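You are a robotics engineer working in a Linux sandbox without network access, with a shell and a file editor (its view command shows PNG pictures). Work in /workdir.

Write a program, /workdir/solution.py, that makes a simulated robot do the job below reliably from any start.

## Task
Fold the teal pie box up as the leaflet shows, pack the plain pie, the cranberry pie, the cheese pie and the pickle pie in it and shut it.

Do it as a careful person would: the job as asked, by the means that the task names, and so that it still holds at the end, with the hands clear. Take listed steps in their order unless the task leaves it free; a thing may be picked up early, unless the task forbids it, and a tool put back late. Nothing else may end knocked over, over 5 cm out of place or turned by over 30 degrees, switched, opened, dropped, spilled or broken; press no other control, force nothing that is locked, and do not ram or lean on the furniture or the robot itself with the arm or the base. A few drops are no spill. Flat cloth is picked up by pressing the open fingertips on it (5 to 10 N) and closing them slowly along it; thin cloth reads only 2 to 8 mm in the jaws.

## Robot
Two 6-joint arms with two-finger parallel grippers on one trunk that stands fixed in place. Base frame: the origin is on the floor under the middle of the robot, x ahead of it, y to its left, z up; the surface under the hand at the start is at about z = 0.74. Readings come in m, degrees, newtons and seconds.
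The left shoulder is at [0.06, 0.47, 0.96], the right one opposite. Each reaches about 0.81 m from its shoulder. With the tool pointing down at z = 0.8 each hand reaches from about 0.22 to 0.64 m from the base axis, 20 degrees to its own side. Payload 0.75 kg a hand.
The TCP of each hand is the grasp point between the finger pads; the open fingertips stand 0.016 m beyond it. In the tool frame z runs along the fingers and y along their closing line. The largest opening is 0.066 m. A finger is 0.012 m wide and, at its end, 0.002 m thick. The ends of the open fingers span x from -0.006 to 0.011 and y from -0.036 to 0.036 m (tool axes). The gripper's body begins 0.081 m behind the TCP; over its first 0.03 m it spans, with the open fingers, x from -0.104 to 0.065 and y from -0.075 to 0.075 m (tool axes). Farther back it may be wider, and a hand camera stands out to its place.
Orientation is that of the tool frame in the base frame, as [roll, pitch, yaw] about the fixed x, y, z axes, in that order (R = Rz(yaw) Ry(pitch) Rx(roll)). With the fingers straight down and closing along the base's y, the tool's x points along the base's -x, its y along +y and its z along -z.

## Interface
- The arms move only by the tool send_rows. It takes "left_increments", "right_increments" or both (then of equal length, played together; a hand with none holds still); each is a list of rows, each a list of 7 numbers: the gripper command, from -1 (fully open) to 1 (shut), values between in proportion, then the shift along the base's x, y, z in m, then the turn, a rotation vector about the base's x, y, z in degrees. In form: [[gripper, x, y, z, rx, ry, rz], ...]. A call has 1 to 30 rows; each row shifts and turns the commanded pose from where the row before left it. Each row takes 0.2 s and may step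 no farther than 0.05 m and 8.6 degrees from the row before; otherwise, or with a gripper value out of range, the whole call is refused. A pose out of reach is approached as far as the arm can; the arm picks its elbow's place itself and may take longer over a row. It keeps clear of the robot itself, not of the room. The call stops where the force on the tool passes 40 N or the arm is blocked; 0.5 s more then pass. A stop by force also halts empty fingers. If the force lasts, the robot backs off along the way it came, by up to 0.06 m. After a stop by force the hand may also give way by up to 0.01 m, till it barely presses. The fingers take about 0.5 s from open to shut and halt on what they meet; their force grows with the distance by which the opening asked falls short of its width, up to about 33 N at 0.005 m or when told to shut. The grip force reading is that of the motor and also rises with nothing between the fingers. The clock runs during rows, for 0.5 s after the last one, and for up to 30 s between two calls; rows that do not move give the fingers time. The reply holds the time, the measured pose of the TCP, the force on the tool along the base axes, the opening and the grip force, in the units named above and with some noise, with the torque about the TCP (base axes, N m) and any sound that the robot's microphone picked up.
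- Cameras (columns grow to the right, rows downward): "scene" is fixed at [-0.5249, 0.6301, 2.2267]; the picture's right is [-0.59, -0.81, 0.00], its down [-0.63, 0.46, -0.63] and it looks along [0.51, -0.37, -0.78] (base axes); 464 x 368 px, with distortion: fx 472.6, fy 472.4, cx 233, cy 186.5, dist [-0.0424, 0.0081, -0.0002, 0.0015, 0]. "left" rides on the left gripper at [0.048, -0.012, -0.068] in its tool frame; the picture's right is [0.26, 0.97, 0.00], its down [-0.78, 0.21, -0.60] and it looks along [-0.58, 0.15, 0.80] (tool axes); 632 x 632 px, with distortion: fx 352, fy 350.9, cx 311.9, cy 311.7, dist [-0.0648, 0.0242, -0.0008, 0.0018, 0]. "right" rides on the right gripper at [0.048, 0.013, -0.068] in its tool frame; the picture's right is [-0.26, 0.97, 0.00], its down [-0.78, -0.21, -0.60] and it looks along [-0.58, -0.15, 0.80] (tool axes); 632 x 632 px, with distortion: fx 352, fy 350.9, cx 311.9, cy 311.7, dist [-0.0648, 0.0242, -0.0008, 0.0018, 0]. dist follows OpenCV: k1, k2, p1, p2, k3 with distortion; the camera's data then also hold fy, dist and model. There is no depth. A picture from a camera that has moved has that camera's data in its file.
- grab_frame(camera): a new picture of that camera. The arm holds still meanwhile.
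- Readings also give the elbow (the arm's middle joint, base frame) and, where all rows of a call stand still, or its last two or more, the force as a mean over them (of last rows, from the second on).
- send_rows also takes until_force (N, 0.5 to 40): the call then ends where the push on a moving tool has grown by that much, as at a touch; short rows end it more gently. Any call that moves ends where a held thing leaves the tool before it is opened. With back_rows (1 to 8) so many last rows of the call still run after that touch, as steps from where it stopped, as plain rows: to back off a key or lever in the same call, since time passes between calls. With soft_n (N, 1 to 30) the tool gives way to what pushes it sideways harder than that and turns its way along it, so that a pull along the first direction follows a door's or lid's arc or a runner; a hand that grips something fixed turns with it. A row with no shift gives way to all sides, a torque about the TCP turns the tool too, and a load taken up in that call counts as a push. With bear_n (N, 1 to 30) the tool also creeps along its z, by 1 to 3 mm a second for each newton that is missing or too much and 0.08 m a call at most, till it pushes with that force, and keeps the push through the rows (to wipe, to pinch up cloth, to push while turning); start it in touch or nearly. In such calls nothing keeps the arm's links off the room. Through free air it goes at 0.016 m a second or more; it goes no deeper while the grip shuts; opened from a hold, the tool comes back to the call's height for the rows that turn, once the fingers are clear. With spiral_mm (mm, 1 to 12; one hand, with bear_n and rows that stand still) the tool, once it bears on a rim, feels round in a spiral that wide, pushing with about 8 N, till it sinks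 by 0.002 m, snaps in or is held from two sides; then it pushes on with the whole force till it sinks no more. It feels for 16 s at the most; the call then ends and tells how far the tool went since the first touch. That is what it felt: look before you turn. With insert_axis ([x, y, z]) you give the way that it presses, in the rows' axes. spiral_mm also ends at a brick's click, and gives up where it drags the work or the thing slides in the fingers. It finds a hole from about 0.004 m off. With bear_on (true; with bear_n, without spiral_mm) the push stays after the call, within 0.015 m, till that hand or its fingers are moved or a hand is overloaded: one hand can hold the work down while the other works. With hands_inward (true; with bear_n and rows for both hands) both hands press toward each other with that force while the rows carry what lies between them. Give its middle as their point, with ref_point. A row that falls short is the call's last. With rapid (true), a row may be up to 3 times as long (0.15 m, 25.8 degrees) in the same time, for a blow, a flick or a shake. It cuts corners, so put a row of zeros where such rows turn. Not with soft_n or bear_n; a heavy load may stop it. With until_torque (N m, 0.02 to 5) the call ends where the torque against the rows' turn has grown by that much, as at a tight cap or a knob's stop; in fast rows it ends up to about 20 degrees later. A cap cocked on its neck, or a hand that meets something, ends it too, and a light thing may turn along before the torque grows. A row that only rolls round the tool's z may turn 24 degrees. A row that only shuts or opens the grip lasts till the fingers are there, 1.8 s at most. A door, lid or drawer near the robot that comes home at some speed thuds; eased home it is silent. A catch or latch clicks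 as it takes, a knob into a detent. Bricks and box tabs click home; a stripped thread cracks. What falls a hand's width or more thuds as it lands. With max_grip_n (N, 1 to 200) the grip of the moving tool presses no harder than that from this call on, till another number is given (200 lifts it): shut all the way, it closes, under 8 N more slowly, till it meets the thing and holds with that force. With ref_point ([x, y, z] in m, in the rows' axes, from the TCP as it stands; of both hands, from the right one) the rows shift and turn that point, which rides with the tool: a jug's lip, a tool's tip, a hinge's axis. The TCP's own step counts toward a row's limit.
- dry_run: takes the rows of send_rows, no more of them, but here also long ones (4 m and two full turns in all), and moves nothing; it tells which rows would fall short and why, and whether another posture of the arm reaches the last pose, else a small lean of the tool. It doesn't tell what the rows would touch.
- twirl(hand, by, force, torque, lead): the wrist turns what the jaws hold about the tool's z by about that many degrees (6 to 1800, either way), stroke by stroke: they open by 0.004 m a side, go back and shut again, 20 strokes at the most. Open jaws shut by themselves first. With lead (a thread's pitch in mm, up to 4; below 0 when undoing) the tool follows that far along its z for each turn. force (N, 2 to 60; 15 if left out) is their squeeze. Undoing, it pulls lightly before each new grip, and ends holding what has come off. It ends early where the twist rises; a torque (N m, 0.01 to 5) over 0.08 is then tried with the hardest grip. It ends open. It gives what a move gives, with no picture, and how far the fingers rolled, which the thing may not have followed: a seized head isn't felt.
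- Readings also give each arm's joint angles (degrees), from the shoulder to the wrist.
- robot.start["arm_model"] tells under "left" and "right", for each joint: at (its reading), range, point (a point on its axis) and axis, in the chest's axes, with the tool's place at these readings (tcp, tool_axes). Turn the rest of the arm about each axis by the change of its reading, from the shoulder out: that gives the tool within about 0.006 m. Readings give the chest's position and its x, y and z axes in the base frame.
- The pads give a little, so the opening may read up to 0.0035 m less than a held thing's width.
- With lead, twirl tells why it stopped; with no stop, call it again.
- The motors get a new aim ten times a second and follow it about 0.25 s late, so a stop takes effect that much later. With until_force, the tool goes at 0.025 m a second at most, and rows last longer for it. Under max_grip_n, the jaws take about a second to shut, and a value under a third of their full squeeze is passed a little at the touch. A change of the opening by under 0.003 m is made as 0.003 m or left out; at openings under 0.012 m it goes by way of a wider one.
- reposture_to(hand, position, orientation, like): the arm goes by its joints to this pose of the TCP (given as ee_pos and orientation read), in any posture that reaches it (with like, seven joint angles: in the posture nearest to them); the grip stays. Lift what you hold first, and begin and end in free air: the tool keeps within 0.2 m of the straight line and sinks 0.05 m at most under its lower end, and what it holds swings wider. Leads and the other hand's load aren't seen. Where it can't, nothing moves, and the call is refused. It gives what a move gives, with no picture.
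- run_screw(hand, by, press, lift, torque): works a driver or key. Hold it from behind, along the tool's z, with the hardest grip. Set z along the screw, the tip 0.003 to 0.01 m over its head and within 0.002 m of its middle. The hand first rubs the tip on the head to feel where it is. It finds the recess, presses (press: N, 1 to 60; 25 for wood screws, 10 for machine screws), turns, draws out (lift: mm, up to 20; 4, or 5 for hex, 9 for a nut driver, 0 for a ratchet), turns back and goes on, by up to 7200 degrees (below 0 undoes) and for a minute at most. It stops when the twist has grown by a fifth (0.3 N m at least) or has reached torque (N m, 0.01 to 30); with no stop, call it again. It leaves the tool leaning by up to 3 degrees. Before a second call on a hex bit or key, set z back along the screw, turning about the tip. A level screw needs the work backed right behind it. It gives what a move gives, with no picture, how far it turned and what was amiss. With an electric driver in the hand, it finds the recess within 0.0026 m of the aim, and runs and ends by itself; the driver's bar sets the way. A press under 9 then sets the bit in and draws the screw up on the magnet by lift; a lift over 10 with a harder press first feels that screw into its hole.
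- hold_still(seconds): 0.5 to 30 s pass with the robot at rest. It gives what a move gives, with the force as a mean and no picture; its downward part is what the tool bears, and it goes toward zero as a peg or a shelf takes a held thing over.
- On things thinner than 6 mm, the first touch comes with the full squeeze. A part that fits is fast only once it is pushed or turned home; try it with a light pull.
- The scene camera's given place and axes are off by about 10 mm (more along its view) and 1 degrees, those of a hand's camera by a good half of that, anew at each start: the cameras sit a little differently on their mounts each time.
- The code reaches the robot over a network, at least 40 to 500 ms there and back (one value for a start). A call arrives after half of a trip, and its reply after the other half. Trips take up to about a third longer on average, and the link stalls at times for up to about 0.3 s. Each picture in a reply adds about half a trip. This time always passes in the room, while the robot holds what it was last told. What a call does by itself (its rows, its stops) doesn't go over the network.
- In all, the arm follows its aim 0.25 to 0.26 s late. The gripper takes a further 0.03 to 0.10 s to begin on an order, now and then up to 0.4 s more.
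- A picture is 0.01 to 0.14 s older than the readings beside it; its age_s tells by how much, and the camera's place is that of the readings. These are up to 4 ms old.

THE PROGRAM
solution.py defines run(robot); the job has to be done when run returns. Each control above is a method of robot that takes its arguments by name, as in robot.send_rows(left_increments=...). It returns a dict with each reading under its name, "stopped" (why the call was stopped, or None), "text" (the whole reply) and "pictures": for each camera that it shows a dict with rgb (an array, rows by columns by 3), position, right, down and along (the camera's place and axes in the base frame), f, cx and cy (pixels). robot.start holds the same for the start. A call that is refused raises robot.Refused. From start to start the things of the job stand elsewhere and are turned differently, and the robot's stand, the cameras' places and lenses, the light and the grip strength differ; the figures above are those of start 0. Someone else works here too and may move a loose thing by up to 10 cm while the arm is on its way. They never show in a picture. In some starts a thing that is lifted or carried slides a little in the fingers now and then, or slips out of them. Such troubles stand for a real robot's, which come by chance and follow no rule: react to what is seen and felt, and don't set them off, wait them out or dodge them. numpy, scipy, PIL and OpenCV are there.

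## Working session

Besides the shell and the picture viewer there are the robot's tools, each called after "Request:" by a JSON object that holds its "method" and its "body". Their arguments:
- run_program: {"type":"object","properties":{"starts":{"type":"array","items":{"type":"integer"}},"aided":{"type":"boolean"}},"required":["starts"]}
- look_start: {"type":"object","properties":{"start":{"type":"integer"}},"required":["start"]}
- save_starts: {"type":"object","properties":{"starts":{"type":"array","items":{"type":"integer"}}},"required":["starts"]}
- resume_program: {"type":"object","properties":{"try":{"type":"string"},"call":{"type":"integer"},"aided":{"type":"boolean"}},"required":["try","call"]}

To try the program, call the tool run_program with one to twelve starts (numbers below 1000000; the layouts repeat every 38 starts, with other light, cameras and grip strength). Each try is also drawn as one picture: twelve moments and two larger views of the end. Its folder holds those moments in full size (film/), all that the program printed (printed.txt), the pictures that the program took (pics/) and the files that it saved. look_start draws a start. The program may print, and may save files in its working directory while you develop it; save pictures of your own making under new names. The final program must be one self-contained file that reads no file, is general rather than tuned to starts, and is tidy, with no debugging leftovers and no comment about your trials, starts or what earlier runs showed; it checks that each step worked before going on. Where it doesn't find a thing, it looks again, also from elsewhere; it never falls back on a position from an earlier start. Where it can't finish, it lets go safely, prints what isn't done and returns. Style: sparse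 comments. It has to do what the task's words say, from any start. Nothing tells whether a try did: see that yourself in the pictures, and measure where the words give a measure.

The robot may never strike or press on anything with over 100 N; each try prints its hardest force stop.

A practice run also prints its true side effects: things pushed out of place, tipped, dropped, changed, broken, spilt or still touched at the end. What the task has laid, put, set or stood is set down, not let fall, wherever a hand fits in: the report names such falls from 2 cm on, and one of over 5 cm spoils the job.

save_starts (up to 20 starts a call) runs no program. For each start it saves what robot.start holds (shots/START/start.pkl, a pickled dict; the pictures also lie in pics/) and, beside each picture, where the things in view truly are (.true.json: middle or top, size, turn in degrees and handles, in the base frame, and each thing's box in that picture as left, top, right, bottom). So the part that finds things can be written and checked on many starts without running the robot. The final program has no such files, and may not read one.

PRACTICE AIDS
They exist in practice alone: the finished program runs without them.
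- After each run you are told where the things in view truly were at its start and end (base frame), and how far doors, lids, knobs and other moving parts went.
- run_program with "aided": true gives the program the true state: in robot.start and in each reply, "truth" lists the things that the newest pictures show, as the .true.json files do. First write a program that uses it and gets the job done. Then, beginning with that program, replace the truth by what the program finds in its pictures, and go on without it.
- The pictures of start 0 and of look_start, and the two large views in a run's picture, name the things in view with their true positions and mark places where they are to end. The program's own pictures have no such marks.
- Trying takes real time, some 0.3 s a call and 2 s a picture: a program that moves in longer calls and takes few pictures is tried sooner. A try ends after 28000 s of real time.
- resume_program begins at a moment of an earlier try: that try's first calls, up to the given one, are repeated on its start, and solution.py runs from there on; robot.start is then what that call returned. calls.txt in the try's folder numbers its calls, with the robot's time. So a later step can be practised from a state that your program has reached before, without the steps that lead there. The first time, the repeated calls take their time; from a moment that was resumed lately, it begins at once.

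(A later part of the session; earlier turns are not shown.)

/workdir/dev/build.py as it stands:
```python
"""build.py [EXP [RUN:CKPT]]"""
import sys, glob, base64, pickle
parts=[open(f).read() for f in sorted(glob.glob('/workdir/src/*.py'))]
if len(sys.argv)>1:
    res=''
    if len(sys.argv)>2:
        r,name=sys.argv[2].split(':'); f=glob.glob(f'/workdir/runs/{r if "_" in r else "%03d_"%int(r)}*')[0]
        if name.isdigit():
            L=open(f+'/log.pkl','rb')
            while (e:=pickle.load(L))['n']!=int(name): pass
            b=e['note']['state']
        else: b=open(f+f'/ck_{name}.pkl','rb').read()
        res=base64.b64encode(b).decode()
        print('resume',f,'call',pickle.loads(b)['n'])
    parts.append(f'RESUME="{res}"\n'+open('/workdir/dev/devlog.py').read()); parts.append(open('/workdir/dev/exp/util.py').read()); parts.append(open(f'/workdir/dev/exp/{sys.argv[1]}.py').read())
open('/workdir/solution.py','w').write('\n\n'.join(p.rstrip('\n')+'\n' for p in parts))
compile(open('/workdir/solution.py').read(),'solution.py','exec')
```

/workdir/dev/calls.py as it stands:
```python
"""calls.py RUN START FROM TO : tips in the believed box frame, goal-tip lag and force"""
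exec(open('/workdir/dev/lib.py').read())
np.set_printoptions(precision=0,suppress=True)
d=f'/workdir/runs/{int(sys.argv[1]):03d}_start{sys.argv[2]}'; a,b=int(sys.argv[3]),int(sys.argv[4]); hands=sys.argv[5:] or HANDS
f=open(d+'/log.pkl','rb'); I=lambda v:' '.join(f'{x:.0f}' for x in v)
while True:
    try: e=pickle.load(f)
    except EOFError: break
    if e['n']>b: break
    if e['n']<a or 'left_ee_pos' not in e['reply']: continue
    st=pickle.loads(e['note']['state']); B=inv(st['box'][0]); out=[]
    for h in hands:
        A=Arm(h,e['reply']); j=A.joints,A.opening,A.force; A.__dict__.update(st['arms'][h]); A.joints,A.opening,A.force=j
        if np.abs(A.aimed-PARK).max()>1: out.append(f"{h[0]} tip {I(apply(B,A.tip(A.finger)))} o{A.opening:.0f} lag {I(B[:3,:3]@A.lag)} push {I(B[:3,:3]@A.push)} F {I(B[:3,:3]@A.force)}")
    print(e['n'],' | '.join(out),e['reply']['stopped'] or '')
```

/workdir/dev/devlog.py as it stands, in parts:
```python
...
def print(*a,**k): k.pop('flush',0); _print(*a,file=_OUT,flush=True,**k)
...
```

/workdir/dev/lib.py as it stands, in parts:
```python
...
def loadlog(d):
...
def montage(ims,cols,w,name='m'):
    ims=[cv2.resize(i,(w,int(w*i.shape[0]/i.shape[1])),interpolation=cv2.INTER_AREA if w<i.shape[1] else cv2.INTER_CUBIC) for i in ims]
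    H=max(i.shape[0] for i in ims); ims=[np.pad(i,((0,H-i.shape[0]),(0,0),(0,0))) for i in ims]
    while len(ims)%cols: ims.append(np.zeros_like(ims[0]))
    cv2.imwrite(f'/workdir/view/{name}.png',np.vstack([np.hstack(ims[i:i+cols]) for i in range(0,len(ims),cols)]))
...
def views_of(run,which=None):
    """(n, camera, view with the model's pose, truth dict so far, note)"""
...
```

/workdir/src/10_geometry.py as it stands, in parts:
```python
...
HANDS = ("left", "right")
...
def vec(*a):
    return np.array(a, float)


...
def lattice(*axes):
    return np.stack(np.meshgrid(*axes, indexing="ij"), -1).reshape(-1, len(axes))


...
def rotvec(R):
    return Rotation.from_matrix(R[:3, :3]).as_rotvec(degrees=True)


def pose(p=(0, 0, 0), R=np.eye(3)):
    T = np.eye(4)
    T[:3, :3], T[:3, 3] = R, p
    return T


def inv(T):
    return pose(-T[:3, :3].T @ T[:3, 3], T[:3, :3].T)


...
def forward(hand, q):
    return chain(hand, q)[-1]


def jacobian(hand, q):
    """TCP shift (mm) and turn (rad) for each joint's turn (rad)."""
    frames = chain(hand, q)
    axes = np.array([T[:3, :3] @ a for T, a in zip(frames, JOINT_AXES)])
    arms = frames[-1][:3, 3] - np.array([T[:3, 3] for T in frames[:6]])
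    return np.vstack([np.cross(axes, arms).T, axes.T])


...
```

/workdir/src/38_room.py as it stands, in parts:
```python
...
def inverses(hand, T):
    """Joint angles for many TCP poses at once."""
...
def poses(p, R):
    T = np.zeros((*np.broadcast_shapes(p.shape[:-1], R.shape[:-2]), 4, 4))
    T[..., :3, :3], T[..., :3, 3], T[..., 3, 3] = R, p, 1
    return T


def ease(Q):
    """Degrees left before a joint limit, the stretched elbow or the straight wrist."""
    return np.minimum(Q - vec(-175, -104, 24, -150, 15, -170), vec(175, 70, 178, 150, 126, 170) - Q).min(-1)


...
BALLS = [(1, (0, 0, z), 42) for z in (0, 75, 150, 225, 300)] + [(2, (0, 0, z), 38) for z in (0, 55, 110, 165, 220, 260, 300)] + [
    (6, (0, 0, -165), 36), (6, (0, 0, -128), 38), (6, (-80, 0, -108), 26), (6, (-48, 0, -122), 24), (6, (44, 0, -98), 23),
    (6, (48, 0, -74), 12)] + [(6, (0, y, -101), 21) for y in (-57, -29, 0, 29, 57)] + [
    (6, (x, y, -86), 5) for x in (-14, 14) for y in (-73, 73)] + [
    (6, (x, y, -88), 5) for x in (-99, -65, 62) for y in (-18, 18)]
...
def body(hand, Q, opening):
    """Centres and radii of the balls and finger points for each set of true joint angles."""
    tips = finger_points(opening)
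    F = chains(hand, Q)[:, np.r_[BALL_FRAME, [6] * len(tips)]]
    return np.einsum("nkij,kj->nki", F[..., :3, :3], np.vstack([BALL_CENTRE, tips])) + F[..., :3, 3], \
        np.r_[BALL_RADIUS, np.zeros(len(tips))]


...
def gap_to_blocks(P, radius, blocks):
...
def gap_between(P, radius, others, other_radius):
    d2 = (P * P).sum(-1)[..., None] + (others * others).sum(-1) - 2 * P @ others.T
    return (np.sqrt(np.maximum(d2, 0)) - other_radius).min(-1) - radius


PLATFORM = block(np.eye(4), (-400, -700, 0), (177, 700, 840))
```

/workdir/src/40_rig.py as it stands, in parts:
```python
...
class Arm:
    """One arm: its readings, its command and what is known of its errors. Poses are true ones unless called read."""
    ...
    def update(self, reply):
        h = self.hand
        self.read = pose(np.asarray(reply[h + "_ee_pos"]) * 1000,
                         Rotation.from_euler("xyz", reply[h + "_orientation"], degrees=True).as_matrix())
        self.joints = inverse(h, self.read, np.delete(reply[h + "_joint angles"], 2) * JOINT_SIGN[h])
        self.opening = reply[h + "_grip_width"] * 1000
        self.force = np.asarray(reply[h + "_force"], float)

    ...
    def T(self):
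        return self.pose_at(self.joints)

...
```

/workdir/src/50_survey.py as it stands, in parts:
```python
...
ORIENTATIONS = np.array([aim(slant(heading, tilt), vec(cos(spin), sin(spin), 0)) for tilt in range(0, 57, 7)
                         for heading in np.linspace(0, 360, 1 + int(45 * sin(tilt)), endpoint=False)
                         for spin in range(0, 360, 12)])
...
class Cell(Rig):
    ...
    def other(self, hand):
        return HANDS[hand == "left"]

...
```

```bash
cd /workdir; python3 dev/calls.py 57 27 47 55; echo; python3 dev/calls.py 57 12 68 77; echo; python3 dev/calls.py 57 11 56 66; echo;  python3 dev/calls.py 57 33 53 60
```

```text
47 l tip -20 -111 52 o66 lag -1 -0 -2 push 0 0 0 F 1 -3 -1 | r tip 120 -109 41 o44 lag -0 -1 -0 push 0 0 0 F -6 -6 2 
49 l tip -21 -111 6 o66 lag 0 -1 -2 push 0 0 -20 F -4 6 9 | r tip 120 -110 41 o44 lag -0 -1 -1 push 0 0 0 F 3 2 1 
51 l tip -20 -107 6 o66 lag -0 -1 -2 push 0 0 -20 F -3 5 10 | r tip 136 -107 2 o44 lag 1 -1 0 push 0 0 -3 F -1 -1 6 
52 l tip -20 -107 6 o66 lag -0 -1 -2 push 1 -0 -20 F -5 6 11 | r tip 132 -108 3 o44 lag -1 1 -0 push -1 -0 -2 F 10 5 -1 
53 l tip 10 -87 8 o66 lag -30 -21 -4 push 7 0 -20 F -2 4 3 | r tip 75 -82 3 o44 lag 55 -26 -1 push -12 -0 -2 F -1 -1 2 
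54 l tip 10 -87 8 o66 lag -30 -20 -4 push 7 -0 -20 F -2 3 2 | r tip 74 -83 6 o44 lag 56 -24 4 push -12 0 -0 F 5 6 -4 

68 l tip 120 108 40 o44 lag 0 -1 -0 push 0 0 0 F 1 -1 2 | r tip -24 111 49 o66 lag 2 1 2 push 0 0 0 F -0 -0 0 
70 l tip 121 108 39 o44 lag -0 -1 0 push 0 0 0 F 2 0 -2 | r tip -23 110 8 o66 lag 0 2 -1 push 0 0 -20 F 3 6 23 
72 l tip 137 109 3 o44 lag 0 -1 -1 push 0 0 -3 F -3 2 9 | r tip -23 108 8 o66 lag 1 2 -1 push 0 0 -20 F 2 4 24 
73 l tip 132 110 2 o44 lag -2 -2 -0 push -1 -0 -2 F 8 -3 -2 | r tip -20 106 7 o66 lag -3 5 -1 push 1 0 -20 F -2 -4 25 
74 l tip 126 110 3 o46 lag 5 -3 -1 push -12 -0 -2 F 9 3 5 | r tip 24 79 8 o66 lag -47 31 -2 push 7 0 -20 F 0 1 18 
75 l tip 123 109 8 o46 lag 8 -2 2 push -12 -0 -0 F 14 -1 -4 | r tip 24 79 8 o66 lag -47 31 -2 push 7 -0 -20 F -1 0 19 
76 l tip 84 86 10 o44 lag 37 21 6 push -12 0 -1 F 5 -3 -3 | r tip 24 80 8 o66 lag -47 31 -2 push 7 -0 -20 F -3 -4 20 

57 l tip 120 -119 40 o44 lag 0 1 1 push 0 0 0 F 1 -1 -1 | r tip -24 -107 6 o66 lag -1 1 -1 push 0 0 -20 F 2 3 20 
59 l tip 136 -117 6 o43 lag 2 1 -3 push 0 0 -3 F -3 4 10 | r tip -23 -107 5 o66 lag -1 1 -1 push 0 0 -20 F 3 4 21 
60 l tip 132 -115 6 o44 lag -1 -1 -3 push -1 -0 -2 F 7 -5 -3 | r tip -23 -107 5 o66 lag -1 1 -1 push 1 -0 -20 F -0 3 20 
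61 l tip 131 -116 7 o46 lag 2 -0 -4 push -12 -0 -2 F 18 -3 -0 | r tip -22 -107 6 o66 lag -1 1 -1 push 7 0 -20 F -7 4 16 
62 l tip 130 -115 14 o46 lag 2 -1 -3 push -12 -0 -0 F 16 -2 -3 | r tip -23 -107 6 o66 lag -1 1 -1 push 7 0 -20 F -10 2 17 
63 l tip 129 -114 19 o46 lag 1 -1 -3 push -12 -0 -1 F 18 -4 -3 | r tip -23 -107 6 o66 lag -1 1 -1 push 7 0 -20 F -11 0 15 
64 l tip 127 -113 26 o46 lag 1 -1 -3 push -13 0 -2 F 18 -3 -2 | r tip -22 -107 5 o66 lag -1 1 -1 push 8 0 -20 F -15 -4 20 
65 l tip 125 -112 31 o46 lag 0 -2 -2 push -12 -0 -4 F 17 -4 0 | r tip -22 -107 5 o66 lag -1 1 -1 push 7 0 -20 F -13 -4 22 
66 l tip 121 -112 36 o46 lag 2 -2 -3 push -12 -0 -5 F 16 -2 0 | r tip -22 -107 5 o66 lag -1 1 -1 push 7 -0 -20 F -10 0 20 

53 l tip -20 -110 8 o66 lag -1 1 -2 push 0 0 -20 F 3 -3 24 | r tip 118 -106 41 o44 lag 0 -1 1 push 0 0 0 F 3 3 -1 
55 l tip -16 -111 8 o66 lag -1 1 -2 push 0 0 -20 F 4 -1 22 | r tip 139 -108 5 o43 lag -1 -0 -2 push 0 0 -3 F -3 -6 10 
56 l tip -16 -111 8 o66 lag -1 1 -2 push 1 0 -20 F 3 -4 25 | r tip 135 -109 6 o44 lag -5 1 -2 push -1 -0 -2 F 7 6 -1 
57 l tip -16 -111 8 o66 lag -1 1 -2 push 7 0 -20 F -11 1 22 | r tip 132 -109 5 o46 lag 0 1 -2 push -12 -0 -2 F 15 -1 2 
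58 l tip -16 -111 8 o66 lag -1 1 -2 push 7 0 -20 F -9 -1 24 | r tip 131 -109 13 o46 lag 0 1 -2 push -12 0 -0 F 18 5 -4 
59 l tip -16 -111 8 o66 lag -1 1 -2 push 7 0 -20 F -10 0 23 | r tip 130 -108 19 o46 lag 0 1 -1 push -12 0 -1 F 18 5 -3 
60 l tip -16 -111 8 o66 lag -1 1 -2 push 8 0 -20 F -9 -1 22 | r tip 127 -108 26 o46 lag 0 1 -1 push -13 -0 -2 F 16 3 -1 
```

```bash
cd /workdir; cat > dev/p.sh <<'EOF'
#!/bin/bash
# p.sh RUN [START] [pattern]
for d in /workdir/runs/$(printf %03d $((10#$1)))_start${2:-*}; do echo "#### $(basename $d)"; f=$d/dev.txt; [ -f $f ] || f=$d/printed.txt
grep -E "${3:-.}" $f | grep -vE '^ +[~^]+$|stops so far|CKPT' | sed -e 's/  */ /g' -e 's/\. / /g' -e 's/\.\]/]/g' -e 's/\[ /[/g' -e 's/, /,/g' -e 's/ || $//' -e 's/<run_path>.//' -e 's/(the readings are.*//' | cut -c1-170; done
EOF
cat > dev/jn.py <<'EOF'
"""jn.py RUN START HAND calls... : joints, command - joints"""
exec(open('/workdir/dev/lib.py').read())
np.set_printoptions(precision=1,suppress=True)
d=f'/workdir/runs/{int(sys.argv[1]):03d}_start{sys.argv[2]}'; h=sys.argv[3]; want=[int(a) for a in sys.argv[4:]]
f=open(d+'/log.pkl','rb')
while True:
    try: e=pickle.load(f)
    except EOFError: break
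    if e['n']>max(want): break
    if e['n'] not in want or 'left_ee_pos' not in e['reply']: continue
    st=pickle.loads(e['note']['state']); A=Arm(h,e['reply']); j=A.joints,A.opening,A.force; A.__dict__.update(st['arms'][h]); A.joints,A.opening,A.force=j
    J=jacobian(h,A.joints); tau=J.T@np.r_[A.force/1000,0,0,0]+J.T@np.r_[0,0,0,e['reply'][h+'_moment']]
    print(e['n'],'q',A.joints,'cmd-q',A.command-A.joints,'strain',A.strain,'tau',tau,'R z',A.T[2,:3].round(2),'cmdpos',forward(h,A.command)[:3,3].round())
EOF
python3 dev/jn.py 57 27 left 47 49 52 53; python3 dev/jn.py 57 12 right 68 70 73 74;  python3 dev/jn.py 57 33 left 51 53 57; python3 dev/jn.py 57 11 right 55 57 61
```

```text
47 q [-67.3  42.3  78.8  18.3  41.3 126.5] cmd-q [-0.  -0.9 -0.8 -0.2  0.2  0.4] strain [0. 0. 0. 0. 0. 0.] tau [-0.5  0.2 -0.6 -0.1 -0.4 -0. ] R z [ 0.4  0.  -0.9] cmdpos [319. -42. 815.]
49 q [-67.2  47.2  79.3  20.6  36.5 123.7] cmd-q [ 0.1  1.9  1.1 -1.   1.  -0.2] strain [ 0.   1.9  1.4 -0.9  0.8 -0. ] tau [ 0.2 -4.1 -0.5  0.1  0.6 -0. ] R z [ 0.4  0.  -0.9] cmdpos [310. -18. 732.]
52 q [-67.2  47.2  79.2  20.7  36.7 123.7] cmd-q [ 0.4  1.7  1.1 -1.   0.8 -0.1] strain [ 0.3  1.9  1.4 -0.9  0.8 -0. ] tau [-0.2 -4.8 -0.8 -0.   0.6  0. ] R z [ 0.4 -0.  -0.9] cmdpos [313. -18. 733.]
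53 q [-63.8  47.3  79.   22.1  36.  123.4] cmd-q [-0.2  1.1  0.4 -1.1  1.   0.1] strain [ 3.1  1.8  1.   0.1  0.5 -0. ] tau [ 0.7 -0.4  1.   0.   0.9  0. ] R z [ 0.4 -0.  -0.9] cmdpos [343. -13. 745.]
68 q [ 72.4  56.7  61.2 -47.4  26.3  67. ] cmd-q [ 0.  -1.3 -1.1 -0.2  0.4  0.1] strain [0. 0. 0. 0. 0. 0.] tau [ 0.1 -0.   0.1  0.1  0.   0. ] R z [-0.7  0.  -0.7] cmdpos [331. 165. 822.]
70 q [ 72.4  61.6  59.9 -53.9  24.2  74.1] cmd-q [0.2 2.4 0.9 1.7 1.  0.1] strain [ 0.   2.3  1.8  1.5  0.8 -0. ] tau [  0.3 -16.9 -10.9  -1.6  -1.8  -0. ] R z [-0.7 -0.  -0.7] cmdpos [321. 140. 720.]
73 q [ 72.1  61.5  60.  -53.1  24.2  73.2] cmd-q [0.  2.5 0.7 0.8 1.  1. ] strain [-0.3  2.3  1.7  1.5  0.8 -0. ] tau [ -0.1 -16.1  -8.5  -1.5  -0.8  -0.2] R z [-0.7 -0.  -0.7] cmdpos [328. 138. 721.]
74 q [ 68.   61.6  59.7 -53.6  25.   74.2] cmd-q [ 0.2  1.9  0.4  0.4  0.7 -0.1] strain [-4.2  2.2  1.6  0.9  1.2 -0. ] tau [  0.1 -12.2  -7.1  -1.   -1.    0.1] R z [-0.7 -0.  -0.7] cmdpos [372. 122. 731.]
51 q [ -73.    37.1   93.9   48.7   48.3 -101.9] cmd-q [-0.1 -1.1 -0.3  0.2  0.3 -0.2] strain [0. 0. 0. 0. 0. 0.] tau [-0.4  0.2 -0.9  0.1 -0.6  0. ] R z [-0.6 -0.  -0.8] cmdpos [312.  30. 817.]
53 q [ -72.7   42.8   93.2   52.6   44.7 -106.9] cmd-q [-0.   1.7  0.9 -2.2 -0.3 -0.7] strain [ 0.   1.6  1.1 -2.1 -0.7 -0. ] tau [  0.1 -12.5  -7.3   2.5   0.7   0.2] R z [-0.6 -0.  -0.8] cmdpos [305.  45. 741.]
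57 q [ -72.6   42.8   93.1   52.2   44.7 -106.5] cmd-q [ 2.2  1.1 -0.  -0.3 -0.2 -1. ] strain [ 2.3  1.5  0.7 -0.9 -0.6 -0. ] tau [-3.2 -8.8 -2.2  0.2  1.5  0.1] R z [-0.6 -0.  -0.8] cmdpos [328.  46. 753.]
55 q [ 53.7  40.9  81.2  32.1  45.7 117.5] cmd-q [ 0.1 -1.  -0.5  0.1 -0.   0.4] strain [0. 0. 0. 0. 0. 0.] tau [0.2 0.3 0.3 0.  0.1 0. ] R z [ 0.4  0.  -0.9] cmdpos [327.  23. 825.]
57 q [ 53.6  46.   81.3  34.3  41.3 113.8] cmd-q [-0.1  1.7  1.2 -1.2  0.3 -0.2] strain [ 0.   1.9  1.3 -1.6  0.3  0. ] tau [  0.1 -11.7  -7.1   1.7  -0.7   0.1] R z [ 0.4  0.  -0.9] cmdpos [319.   1. 743.]
61 q [ 53.6  46.   81.4  34.1  41.1 114.4] cmd-q [-3.1  0.9 -0.1 -1.4 -0.8 -0.7] strain [-3.   1.7  0.9 -2.  -0.8  0.1] tau [ 4.5 -7.8 -3.3  2.1  1.3  0.3] R z [ 0.4  0.  -0.9] cmdpos [355.  -3. 757.]
```

```bash
cd /workdir; cat > /tmp/a.py <<'EOF'
exec(open('/workdir/dev/lib.py').read())
L=loadlog('/workdir/runs/057_start27')
for e in L:
    if e['n'] in (47,49,51,53):
        print(e['n'],{k:(np.array(v)[:,1:4].sum(0)*1000,len(v)) for k,v in e['kw'].items() if 'incre' in k}, e['reply']['clock'])
        if e['n']==49: print(np.array(e['kw']['left_increments'])[:,1:]*[1000,1000,1000,1,1,1]); print(e['reply']['text'][:900])
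EOF
python3 /tmp/a.py; sed -n 45,54p runs/057_start27/calls.txt | cut -c1-150
```

```text
47 {'right_increments': (array([  52.01,  276.92, -175.27]), 17), 'left_increments': (array([0.63, 1.61, 5.83]), 17)} 119.1
49 {'left_increments': (array([ -8.73,  24.46, -83.42]), 13), 'right_increments': (array([ 0.66, -1.81,  6.38]), 13)} 122.0
[[ -1.2    4.59 -16.59   1.13   0.36   0.06]
 [  0.28   0.28  -5.26   0.01  -0.02   0.04]
 [  0.28   0.28  -5.26   0.01  -0.02   0.04]
 [  0.28   0.28  -5.26   0.01  -0.02   0.04]
 [  0.28   0.28  -5.26   0.01  -0.02   0.04]
 [  0.28   0.28  -5.26   0.01  -0.02   0.04]
 [  0.28   0.28  -5.26   0.01  -0.02   0.04]
 [  0.8   -1.7   -2.37  -0.27  -0.13   0.02]
 [  1.    -2.19  -1.92  -0.35  -0.16   0.02]
 [ -4.14   8.49 -10.75   1.56   0.97   0.36]
 [ -2.54   4.66  -6.99   0.94   0.7    0.36]
 [ -2.17   4.53  -6.7    0.93   0.54   0.22]
 [ -2.17   4.41  -6.56   0.87   0.52   0.2 ]]
clock: 122.0
left_ee_pos: [0.3174, -0.0343, 0.7571]
left_orientation: [176.8, -22.0, -25.1]
left_force: [-2.6, 6.3, 9.3]
left_moment: [-0.24, 0.1, -0.09]
left_grip_width: 0.0658
left_finger_force: 0.1
left_joint angles: [67.2, 47.1, 0.0, 79.4, -20.7, 36.5, -123.6]
left_elbow: [0.1609, 0.23, 1.121]
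left hand out of reach, approached as far as the arm can: row 10 (row 10: the arm would meet the robot's body; short by 0.004 m and 0.0 degrees)
right_ee_pos: [0.4628, -0.0782, 0.7935]
right_orientation: [-163.4, -22.6, 77.8]
right_force: [3.0, 1.6, 0.6]
right_moment: [0.05, -0.02, -0.02]
right_grip_width: 0.044
right_finger_force: 0.1
right_joint angles: [34.8, 50.9, 0.0, 65.3, 31.2, 62.7, 119.2]
right_elbow: [0.2819, -0.3161, 1.103]
left joints allow a turn about the tool's z of: [50.0, 0.0]
right joints allow a turn about the tool's z of: [50.0, -290.0]
chest position: [-0.0001, 0.0, 0.96]
c
51 {'right_increments': (array([-11.28,  -5.05, -47.82]), 11), 'left_increments': (array([0., 0., 0.]), 11)} 125.2
53 {'right_increments': (array([-48.38,  26.79, -13.59]), 3), 'left_increments': (array([30.22,  4.54, 11.74]), 3)} 127.5
45 113.9 s send_rows
46 115.0 s send_rows
47 119.1 s send_rows
48 119.2 s grab_frame
49 122.0 s send_rows
50 122.2 s grab_frame
51 125.2 s send_rows
52 126.3 s send_rows
53 127.5 s send_rows
54 128.8 s send_rows
```

View /workdir/runs/057_start27/film.png

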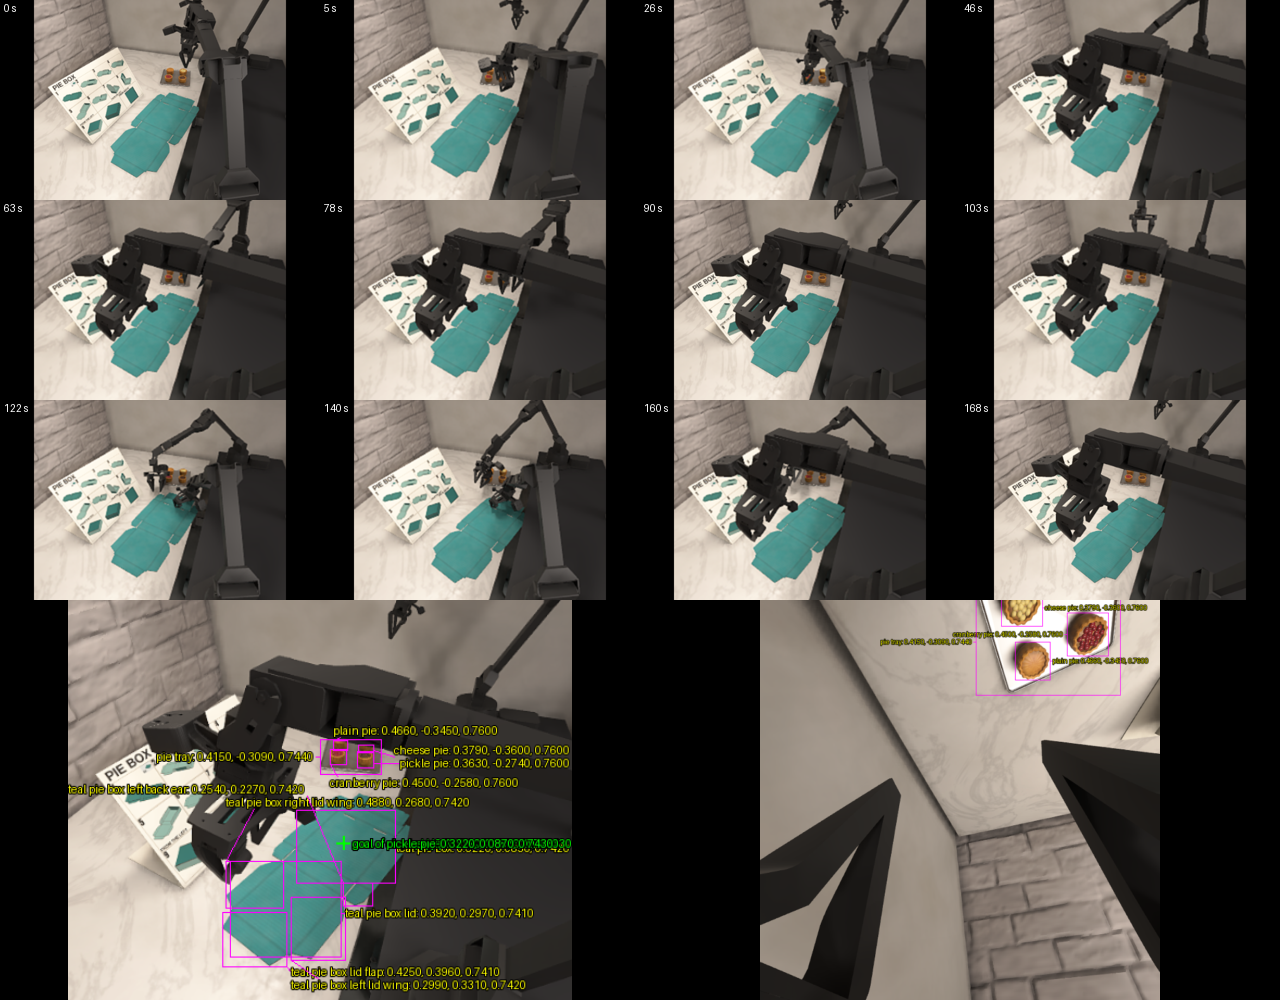

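```bash
cd /workdir; cat > /tmp/a.py <<'EOF'
exec(open('/workdir/dev/lib.py').read())
import collections
for d in sorted(_g.glob('/workdir/runs/0[2-9]*')):
    if not os.path.exists(d+'/log.pkl'): continue
    f=open(d+'/log.pkl','rb'); cnt=0
    while True:
        try: e=pickle.load(f)
        except Exception: break
        for l in e['reply'].get('text','').splitlines():
            if 'out of reach' in l or 'short' in l:
                h=l.split()[0]; 
                if h not in HANDS: print(l); continue
                A=Arm(h,e['reply']); P,r=body(h,A.joints,A.opening); g=gap_to_blocks(P[:,2:],r[2:],[PLATFORM])[0]
                o=Arm(HANDS[h=='left'],e['reply']); P2,r2=body(o.hand,o.joints,o.opening)
                cnt+=1
                if cnt<4: print(os.path.basename(d),e['n'],h[0],l[l.find('(row'):][:90],'| plat',g.min().round(),g.argmin()+2,'arm',gap_between(P,r,P2[0],r2).min().round())
EOF
python3 /tmp/a.py
```

```text
020_start27 31 r (row 11: the arm would meet the robot's body; short by 0.01 m and 1.0 degrees) | plat 17.0 14 arm 377.0
032_start27 118 l (row 11: the arm would meet the robot's body; short by 0.007 m and 1.0 degrees) | plat 16.0 14 arm 65.0
055_start24 5 l (row 22: the arm would meet the robot's body; short by 0.006 m and 4.0 degrees) | plat 62.0 74 arm 481.0
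055_start24 6 l (row 1: the arm would meet the robot's body; short by 0.005 m and 4.0 degrees) | plat 62.0 74 arm 482.0
055_start24 7 l (row 1: the arm would meet the robot's body; short by 0.007 m and 5.0 degrees) | plat 62.0 74 arm 482.0
057_start20 70 l (row 11: the arm would meet the robot's body; short by 0.008 m and 1.0 degrees) | plat 14.0 14 arm 72.0
057_start27 49 l (row 10: the arm would meet the robot's body; short by 0.004 m and 0.0 degrees) | plat 13.0 14 arm 83.0
```

```bash
cd /workdir; python3 dev/jn.py 55 24 left 3 4 5 6 7 9 2>&1 | tail -5; cat > /tmp/a.py <<'EOF'
exec(open('/workdir/dev/lib.py').read())
f=open('/workdir/runs/055_start24/log.pkl','rb')
for i in range(9):
    e=pickle.load(f)
    if 'left_ee_pos' in e['reply']: A=Arm('left',e['reply']); print(e['n'],A.joints,A.read[:3,3],e['note'] and e['note']['left']['aimed'])
import glob
for d in sorted(glob.glob('/workdir/runs/0[01]*')):
    if not os.path.exists(d+'/log.pkl'): continue
    f=open(d+'/log.pkl','rb')
    while True:
        try: e=pickle.load(f)
        except Exception: break
        if e['name']=='dry_run': print(d,e['reply'].keys(),e['reply']['text'][:600]); break
EOF
python3 /tmp/a.py
```

```text
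3 q [ -2.1  22.3 126.8 -67.4  60.7 -90.4] cmd-q [ 0.2 -0.2 -0.7 -0.1  0.5 -0.4] strain [0. 0. 0. 0. 0. 0.] tau [-0.4 -0.3  0.9  0.3  0.5  0. ] R z [ 0.5  0.7 -0.6] cmdpos [375. 298. 843.]
5 q [-58.3 -41.5 152.3  -7.3  69.4 -72.5] cmd-q [-17.2 -20.1   8.2  19.6   3.    6.6] strain [0. 0. 0. 0. 0. 0.] tau [ 0.  -0.6 -2.1 -0.4 -1.1 -0. ] R z [ 0.1 -0.  -1. ] cmdpos [122. 392. 915.]
6 q [-58.3 -41.7 152.4  -7.1  69.5 -71.9] cmd-q [-32.8 -37.8  15.4  36.4   5.4  11.3] strain [0. 0. 0. 0. 0. 0.] tau [-0.  -0.4 -1.9 -0.5 -0.9 -0.1] R z [ 0.1 -0.  -1. ] cmdpos [153. 395. 916.]
7 q [-58.3 -41.7 152.4  -7.1  69.5 -71.9] cmd-q [-32.8 -37.8  15.4  36.4   5.4  11.3] strain [0. 0. 0. 0. 0. 0.] tau [-0.2 -0.3 -1.5 -0.6 -0.5 -0.1] R z [ 0.1 -0.  -1. ] cmdpos [153. 395. 916.]
9 q [-58.3 -41.7 152.4  -7.1  69.5 -71.9] cmd-q [-32.9 -37.8  15.4  36.4   5.3  11.3] strain [0. 0. 0. 0. 0. 0.] tau [-0.1 -0.3 -1.3 -0.5 -0.3 -0.1] R z [ 0.1 -0.  -1. ] cmdpos [153. 395. 916.]
0 [-52.29  17.94  75.59  -0.03  87.25 -52.18] [ 332.6  117.3 1008.9] None
1 [-30.14 -10.66 141.49 -61.2   31.81 -65.  ] [295.  226.9 920.4] [-30.11 -10.96 141.5  -60.92  31.67 -65.16]
3 [ -2.07  22.29 126.83 -67.44  60.68 -90.39] [369.7 297.9 839.3] [ -2.02  22.25 126.76 -67.21  60.81 -90.66]
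5 [-58.27 -41.52 152.31  -7.28  69.42 -72.49] [106.1 350.4 919.3] [-75.32 -61.47 160.58  11.97  72.28 -66.07]
6 [-58.33 -41.69 152.35  -7.1   69.47 -71.93] [106.3 350.9 919.4] [-91.03 -79.41 167.83  28.93  74.73 -60.8 ]
7 [-58.35 -41.72 152.39  -7.1   69.46 -71.95] [106.2 351.  919.3] [-91.03 -79.41 167.83  28.93  74.73 -60.8 ]
8 [-58.35 -41.72 152.39  -7.1   69.46 -71.95] [106.2 351.  919.3] [-91.03 -79.41 167.83  28.93  74.73 -60.8 ]Traceback (most recent call last):
  File "/tmp/a.py", line 13, in <module>
    if e['name']=='dry_run': print(d,e['reply'].keys(),e['reply']['text'][:600]); break
       ~^^^^^^^^
TypeError: list indices must be integers or slices, not str
```

```bash
cd /workdir; cat > dev/exp/guard.py <<'EOF'
def run(robot):
    h='right'; A=Arm(h,robot.start); rng=np.random.default_rng(1); out=[]
    def row(a,b): return [-1.0,*map(float,(b[:3,3]-a[:3,3])/1000),*map(float,rotvec(b@inv(a)))]
    while len(out)<260:
        R=ORIENTATIONS[rng.integers(len(ORIENTATIONS))]; z=rng.uniform(735,800); y=rng.uniform(-200,50)
        xs=np.arange(380,150,-1.0); T=poses(np.c_[xs,xs*0+y,xs*0+z],R); Q=inverses(h,T); P,r=body(h,Q,66); g=gap_to_blocks(P[:,2:],r[2:],[PLATFORM]).min(1)
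        if g[0]<45 or g.min()>-10: continue
        a,b=np.argmax(g<45),np.argmax(g<-10)
        if ease(Q[a:b+1]).min()<6 or abs(Q[a,3])>80 or abs(Q[a,5])>140: continue
        stations=[A.read]+[forward(h,A.joints+(Q[a]-A.joints)*t) for t in (0.25,0.5,0.75)]; stations=[stations[0]]+[pose(Z*40)@s for s in stations[1:]]+[T[a],T[b]]
        t=robot.dry_run(right_increments=[row(p,q) for p,q in zip(stations,stations[1:])])['text']
        out.append((T[a],T[b],t))
    _pk.dump(out,open('guard.pkl','wb')); _print(out[0][2],out[1][2])
EOF
python3 dev/build.py guard
```

```text
(no output)
```

Request:
{"method": "run_program", "body": {"starts": [27]}}

```text
start 27: the program ran to its end; ended at 39 s after 260 calls; force stops 0; side effects: none; picture: runs/058_start27/film.png
truly, at the start (base frame, m): teal pie box middle [0.365, 0.06, 0.741], turned -12.0 degrees; plain pie middle [0.466, -0.345, 0.76], turned 100.0 degrees; teal pie box inside top [0.366, 0.062, 0.743], turned -12.0 degrees; cranberry pie middle [0.45, -0.258, 0.76], turned 140.0 degrees; cheese pie middle [0.379, -0.36, 0.76], turned -180.0 degrees; pickle pie middle [0.363, -0.274, 0.76], turned -140.0 degrees; teal pie box left front ear middle [0.235, -0.032, 0.741], turned to -0.0 degrees (shut 90.0, open 0.0); teal pie box left side middle [0.258, 0.082, 0.741], turned to 0.0 degrees (shut 90.0, open 0.0); teal pie box front wall middle [0.342, -0.052, 0.741], turned to -0.0 degrees (shut 90.0, open 0.0); teal pie box wall top middle [0.337, -0.077, 0.741], turned to 0.0 degrees (shut 90.0, open 0.0); teal pie box inner wall middle [0.332, -0.102, 0.741], turned to 0.0 degrees (shut 90.0, open 0.0); pie tray middle [0.415, -0.309, 0.744], turned 100.0 degrees; teal pie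 box right front ear middle [0.449, -0.076, 0.741], turned to -0.0 degrees (shut 90.0, open 0.0); teal pie box left back ear middle [0.281, 0.194, 0.741], turned to 0.0 degrees (shut 90.0, open 0.0); teal pie box right side middle [0.472, 0.039, 0.741], turned to 0.0 degrees (shut 90.0, open 0.0); teal pie box back wall middle [0.388, 0.172, 0.741], turned to -0.0 degrees (shut 90.0, open 0.0)
truly, at the end (base frame, m): teal pie box middle [0.365, 0.06, 0.741], turned -12.0 degrees; plain pie middle [0.466, -0.345, 0.76], turned 100.0 degrees; teal pie box inside top [0.366, 0.062, 0.743], turned -12.0 degrees; cranberry pie middle [0.45, -0.258, 0.76], turned 140.0 degrees; cheese pie middle [0.379, -0.36, 0.76], turned -180.0 degrees; pickle pie middle [0.363, -0.274, 0.76], turned -140.0 degrees; teal pie box left front ear middle [0.235, -0.032, 0.741], turned to -0.0 degrees (shut 90.0, open 0.0); teal pie box left side middle [0.258, 0.082, 0.741], turned to 0.0 degrees (shut 90.0, open 0.0); teal pie box front wall middle [0.342, -0.052, 0.741], turned to -0.0 degrees (shut 90.0, open 0.0); teal pie box wall top middle [0.337, -0.077, 0.741], turned to 0.0 degrees (shut 90.0, open 0.0); teal pie box inner wall middle [0.332, -0.102, 0.741], turned to 0.0 degrees (shut 90.0, open 0.0); pie tray middle [0.415, -0.309, 0.744], turned 100.0 degrees; teal pie box right front ear middle [0.449, -0.076, 0.741], turned to -0.0 degrees (shut 90.0, open 0.0); teal pie box left back ear middle [0.281, 0.194, 0.741], turned to 0.0 degrees (shut 90.0, open 0.0); teal pie box right side middle [0.472, 0.039, 0.741], turned to 0.0 degrees (shut 90.0, open 0.0); teal pie box back wall middle [0.388, 0.172, 0.741], turned to -0.0 degrees (shut 90.0, open 0.0)
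truly, parts that move: teal pie box left front ear turns from 90 (shut) to 0 (open) degrees: -0 at the start, -0 to -0 on the way, -0 at the end; teal pie box left side turns from 90 (shut) to 0 (open) degrees: 0 at the start, 0 to 0 on the way, 0 at the end; teal pie box front wall turns from 90 (shut) to 0 (open) degrees: -0 at the start, -0 to -0 on the way, -0 at the end; teal pie box wall top turns from 90 (shut) to 0 (open) degrees: 0 at the start, 0 to 0 on the way, 0 at the end; teal pie box inner wall turns from 90 (shut) to 0 (open) degrees: 0 at the start, 0 to 0 on the way, 0 at the end; teal pie box right front ear turns from 90 (shut) to 0 (open) degrees: -0 at the start, -0 to -0 on the way, -0 at the end; teal pie box left back ear turns from 90 (shut) to 0 (open) degrees: 0 at the start, 0 to 0 on the way, 0 at the end; teal pie box right side turns from 90 (shut) to 0 (open) degrees: 0 at the start, 0 to 0 on the way, 0 at the end
right hand would fall short: row 5 (row 5: the arm would meet the robot's body; short by 0.012 m and 0.0 degrees; no clear posture reaches the last pose from here) right hand would fall short: row 5 (row 5: the arm would meet the robot's body; short by 0.012 m and 0.0 degrees; no clear posture reaches the last pose from here)
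```

```bash
cd /workdir; cat > /tmp/a.py <<'EOF'
exec(open('/workdir/dev/lib.py').read())
import collections
D=pickle.load(open('/workdir/runs/058_start27/guard.pkl','rb')); by=collections.defaultdict(list); other=collections.Counter(); TT=[]
for A,B,t in D:
    m=re.search(r"short: row 5 \(row 5: the arm would meet the robot's body; short by ([\d.]+) m",t)
    if not m: other[t[:70]]+=1; continue
    T=pose(X*float(m[1])*1000)@B; P,r=body('right',inverses('right',T),66); g=gap_to_blocks(P[:,2:],r[2:],[PLATFORM])[0]
    by[g.argmin()+2].append(g.min()); TT.append(T)
for k,v in sorted(by.items()): print(k,BALLS[k] if k<len(BALLS) else 'finger',len(v),np.percentile(v,[0,20,50,80,100]).round())
print(other.most_common(5)); np.save('/tmp/TT.npy',TT)
EOF
python3 /tmp/a.py
```

```text
11 (2, (0, 0, 300), 38) 1 [1. 1. 1. 1. 1.]
12 (6, (0, 0, -165), 36) 1 [-8. -8. -8. -8. -8.]
14 (6, (-80, 0, -108), 26) 19 [-5. -2.  7. 10. 11.]
16 (6, (44, 0, -98), 23) 4 [-6. -4. -2. -1. -1.]
17 (6, (48, 0, -74), 12) 12 [-9. -2. -0.  2.  4.]
22 (6, (0, 57, -101), 21) 14 [-7. -5. -3. -1.  6.]
23 (6, (-14, -73, -86), 5) 1 [-1. -1. -1. -1. -1.]
24 (6, (-14, 73, -86), 5) 6 [-2. -2. -1.  0.  0.]
25 (6, (14, -73, -86), 5) 5 [-1. -1.  0.  1.  1.]
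26 (6, (14, 73, -86), 5) 7 [-2. -2. -1. -1.  0.]
27 (6, (-99, -18, -88), 5) 2 [0. 1. 3. 5. 6.]
28 (6, (-99, 18, -88), 5) 7 [-9. -7. -4.  5. 13.]
29 (6, (-65, -18, -88), 5) 1 [-5. -5. -5. -5. -5.]
31 (6, (62, -18, -88), 5) 4 [-7. -5. -2. -0.  1.]
32 (6, (62, 18, -88), 5) 7 [-4. -3. -1. -1.  3.]
34 finger 4 [-1. -1.  0.  2.  2.]
36 finger 16 [-4.  0.  1.  2.  7.]
62 finger 1 [-1. -1. -1. -1. -1.]
64 finger 1 [1. 1. 1. 1. 1.]
66 finger 2 [-1. -1. -1. -0.  0.]
68 finger 8 [-1.  1.  3.  4.  4.]
69 finger 2 [-4. -4. -3. -3. -3.]
70 finger 3 [-3. -2. -1. -0. -0.]
72 finger 6 [-1.  2.  3.  7.  7.]
74 finger 22 [-2. -0.  0.  1.  3.]
76 finger 24 [-4. -2.  1.  2.  2.]
98 finger 1 [-1. -1. -1. -1. -1.]
100 finger 2 [-1. -0.  0.  1.  2.]
102 finger 7 [-2. -2. -1.  0.  1.]
104 finger 1 [1. 1. 1. 1. 1.]
106 finger 8 [-6. -3. -2. -1. -0.]
108 finger 14 [-3. -1.  2.  3.  4.]
110 finger 4 [-5. -4. -4. -3. -2.]
112 finger 2 [1. 2. 2. 2. 3.]
[('right hand would fall short: row 4, 5 (row 4: the arm would meet the o', 22), ('every row is in reach', 18), ('right hand would fall short: row 3, 4, 5 (row 3: the arm would meet th', 1)]
```

```bash
cd /workdir; cat > /tmp/a.py <<'EOF'
exec(open('/workdir/dev/lib.py').read())
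TT=np.load('/tmp/TT.npy'); P,r=body('right',inverses('right',TT),66); g=gap_to_blocks(P[:,2:],r[2:],[PLATFORM]).min(1)
def G(c,rad): return gap_to_blocks(TT[:,:3,:3]@vec(*c)+TT[:,:3,3],rad,[PLATFORM])
for it in range(3):
    best=min(((lambda h:(np.maximum(h,0)**2).sum()*3+(np.minimum(h,0)**2).sum())(np.minimum(g,G(c,rad))),tuple(c),rad) for c in lattice(np.arange(-130,70,5),np.arange(-40,41,10),np.arange(-170,-50,5)) for rad in (8,16))
    g=np.minimum(g,G(best[1],best[2])); print(best,np.percentile(g,[0,20,50,80,95,100]).round())
EOF
python3 /tmp/a.py
```

```text
(np.float64(3003.137554205614), (np.int64(-100), np.int64(0), np.int64(-120)), 16) [-9. -3. -1.  2.  4.  7.]
(np.float64(2434.0385643058694), (np.int64(25), np.int64(-40), np.int64(-70)), 16) [-9. -3. -1.  1.  3.  5.]
(np.float64(2301.2427759187312), (np.int64(-105), np.int64(10), np.int64(-125)), 8) [-9. -3. -1.  1.  3.  4.]
```

```bash
cd /workdir; cat > /tmp/a.py <<'EOF'
exec(open('/workdir/dev/lib.py').read())
ims=[]
for d,w in (('057_start12',(71,77)),('057_start2',(57,63))):
    for n,h,v,t,note in views_of('/workdir/runs/'+d,w): ims.append(np.clip(v.rgb[...,::-1]*1.5,0,255).astype(np.uint8)); print(d,n,h)
montage(ims,2,560)
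EOF
python3 /tmp/a.py; python3 dev/jn.py 57 2 right 54 56 58 59 60 61
```

```text
057_start12 71 left
057_start12 77 scene
057_start2 57 left
057_start2 63 scene
54 q [ 70.7  58.4  57.5 -48.2  26.   60. ] cmd-q [-0.1 -1.2 -0.5 -0.4 -0.4  0.4] strain [0. 0. 0. 0. 0. 0.] tau [ 0.1  0.4 -0.1  0.  -0.1  0. ] R z [-0.7 -0.  -0.7] cmdpos [354. 168. 824.]
56 q [ 69.9  64.6  54.  -50.3  23.3  61.5] cmd-q [-0.2  2.3  1.6  0.6  0.5  1.3] strain [0.  2.4 1.8 1.4 1.  0. ] tau [  0.8 -15.   -9.6  -1.4  -2.1  -0.1] R z [-0.7 -0.  -0.7] cmdpos [354. 145. 720.]
58 q [ 69.8  64.6  54.2 -50.5  23.2  61.6] cmd-q [-0.2  2.3  1.5  0.8  0.6  1.1] strain [0.  2.4 1.8 1.4 1.  0. ] tau [  0.6 -16.   -9.8  -1.4  -1.9  -0.1] R z [-0.7 -0.  -0.7] cmdpos [354. 145. 720.]
59 q [ 69.4  64.5  54.3 -50.8  23.   61.8] cmd-q [-0.1  2.4  1.2  1.   0.8  0.9] strain [-0.3  2.3  1.8  1.4  1.   0. ] tau [  0.5 -15.9 -10.1  -1.5  -2.   -0.2] R z [-0.7 -0.  -0.7] cmdpos [358. 143. 721.]
60 q [ 65.7  64.4  54.2 -50.5  23.8  61.8] cmd-q [-0.   1.8  0.7 -0.2  0.3  0.8] strain [-4.   2.2  1.6  0.8  1.3 -0. ] tau [ -0.  -13.5  -7.2  -1.   -1.1  -0. ] R z [-0.7 -0.  -0.7] cmdpos [400. 127. 733.]
61 q [ 65.7  64.4  54.2 -50.5  23.9  61.9] cmd-q [-0.1  1.8  0.7 -0.2  0.2  0.8] strain [-4.   2.2  1.6  0.8  1.3 -0. ] tau [ -0.5 -12.5  -6.9  -1.   -1.    0. ] R z [-0.7 -0.  -0.7] cmdpos [400. 127. 733.]
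```

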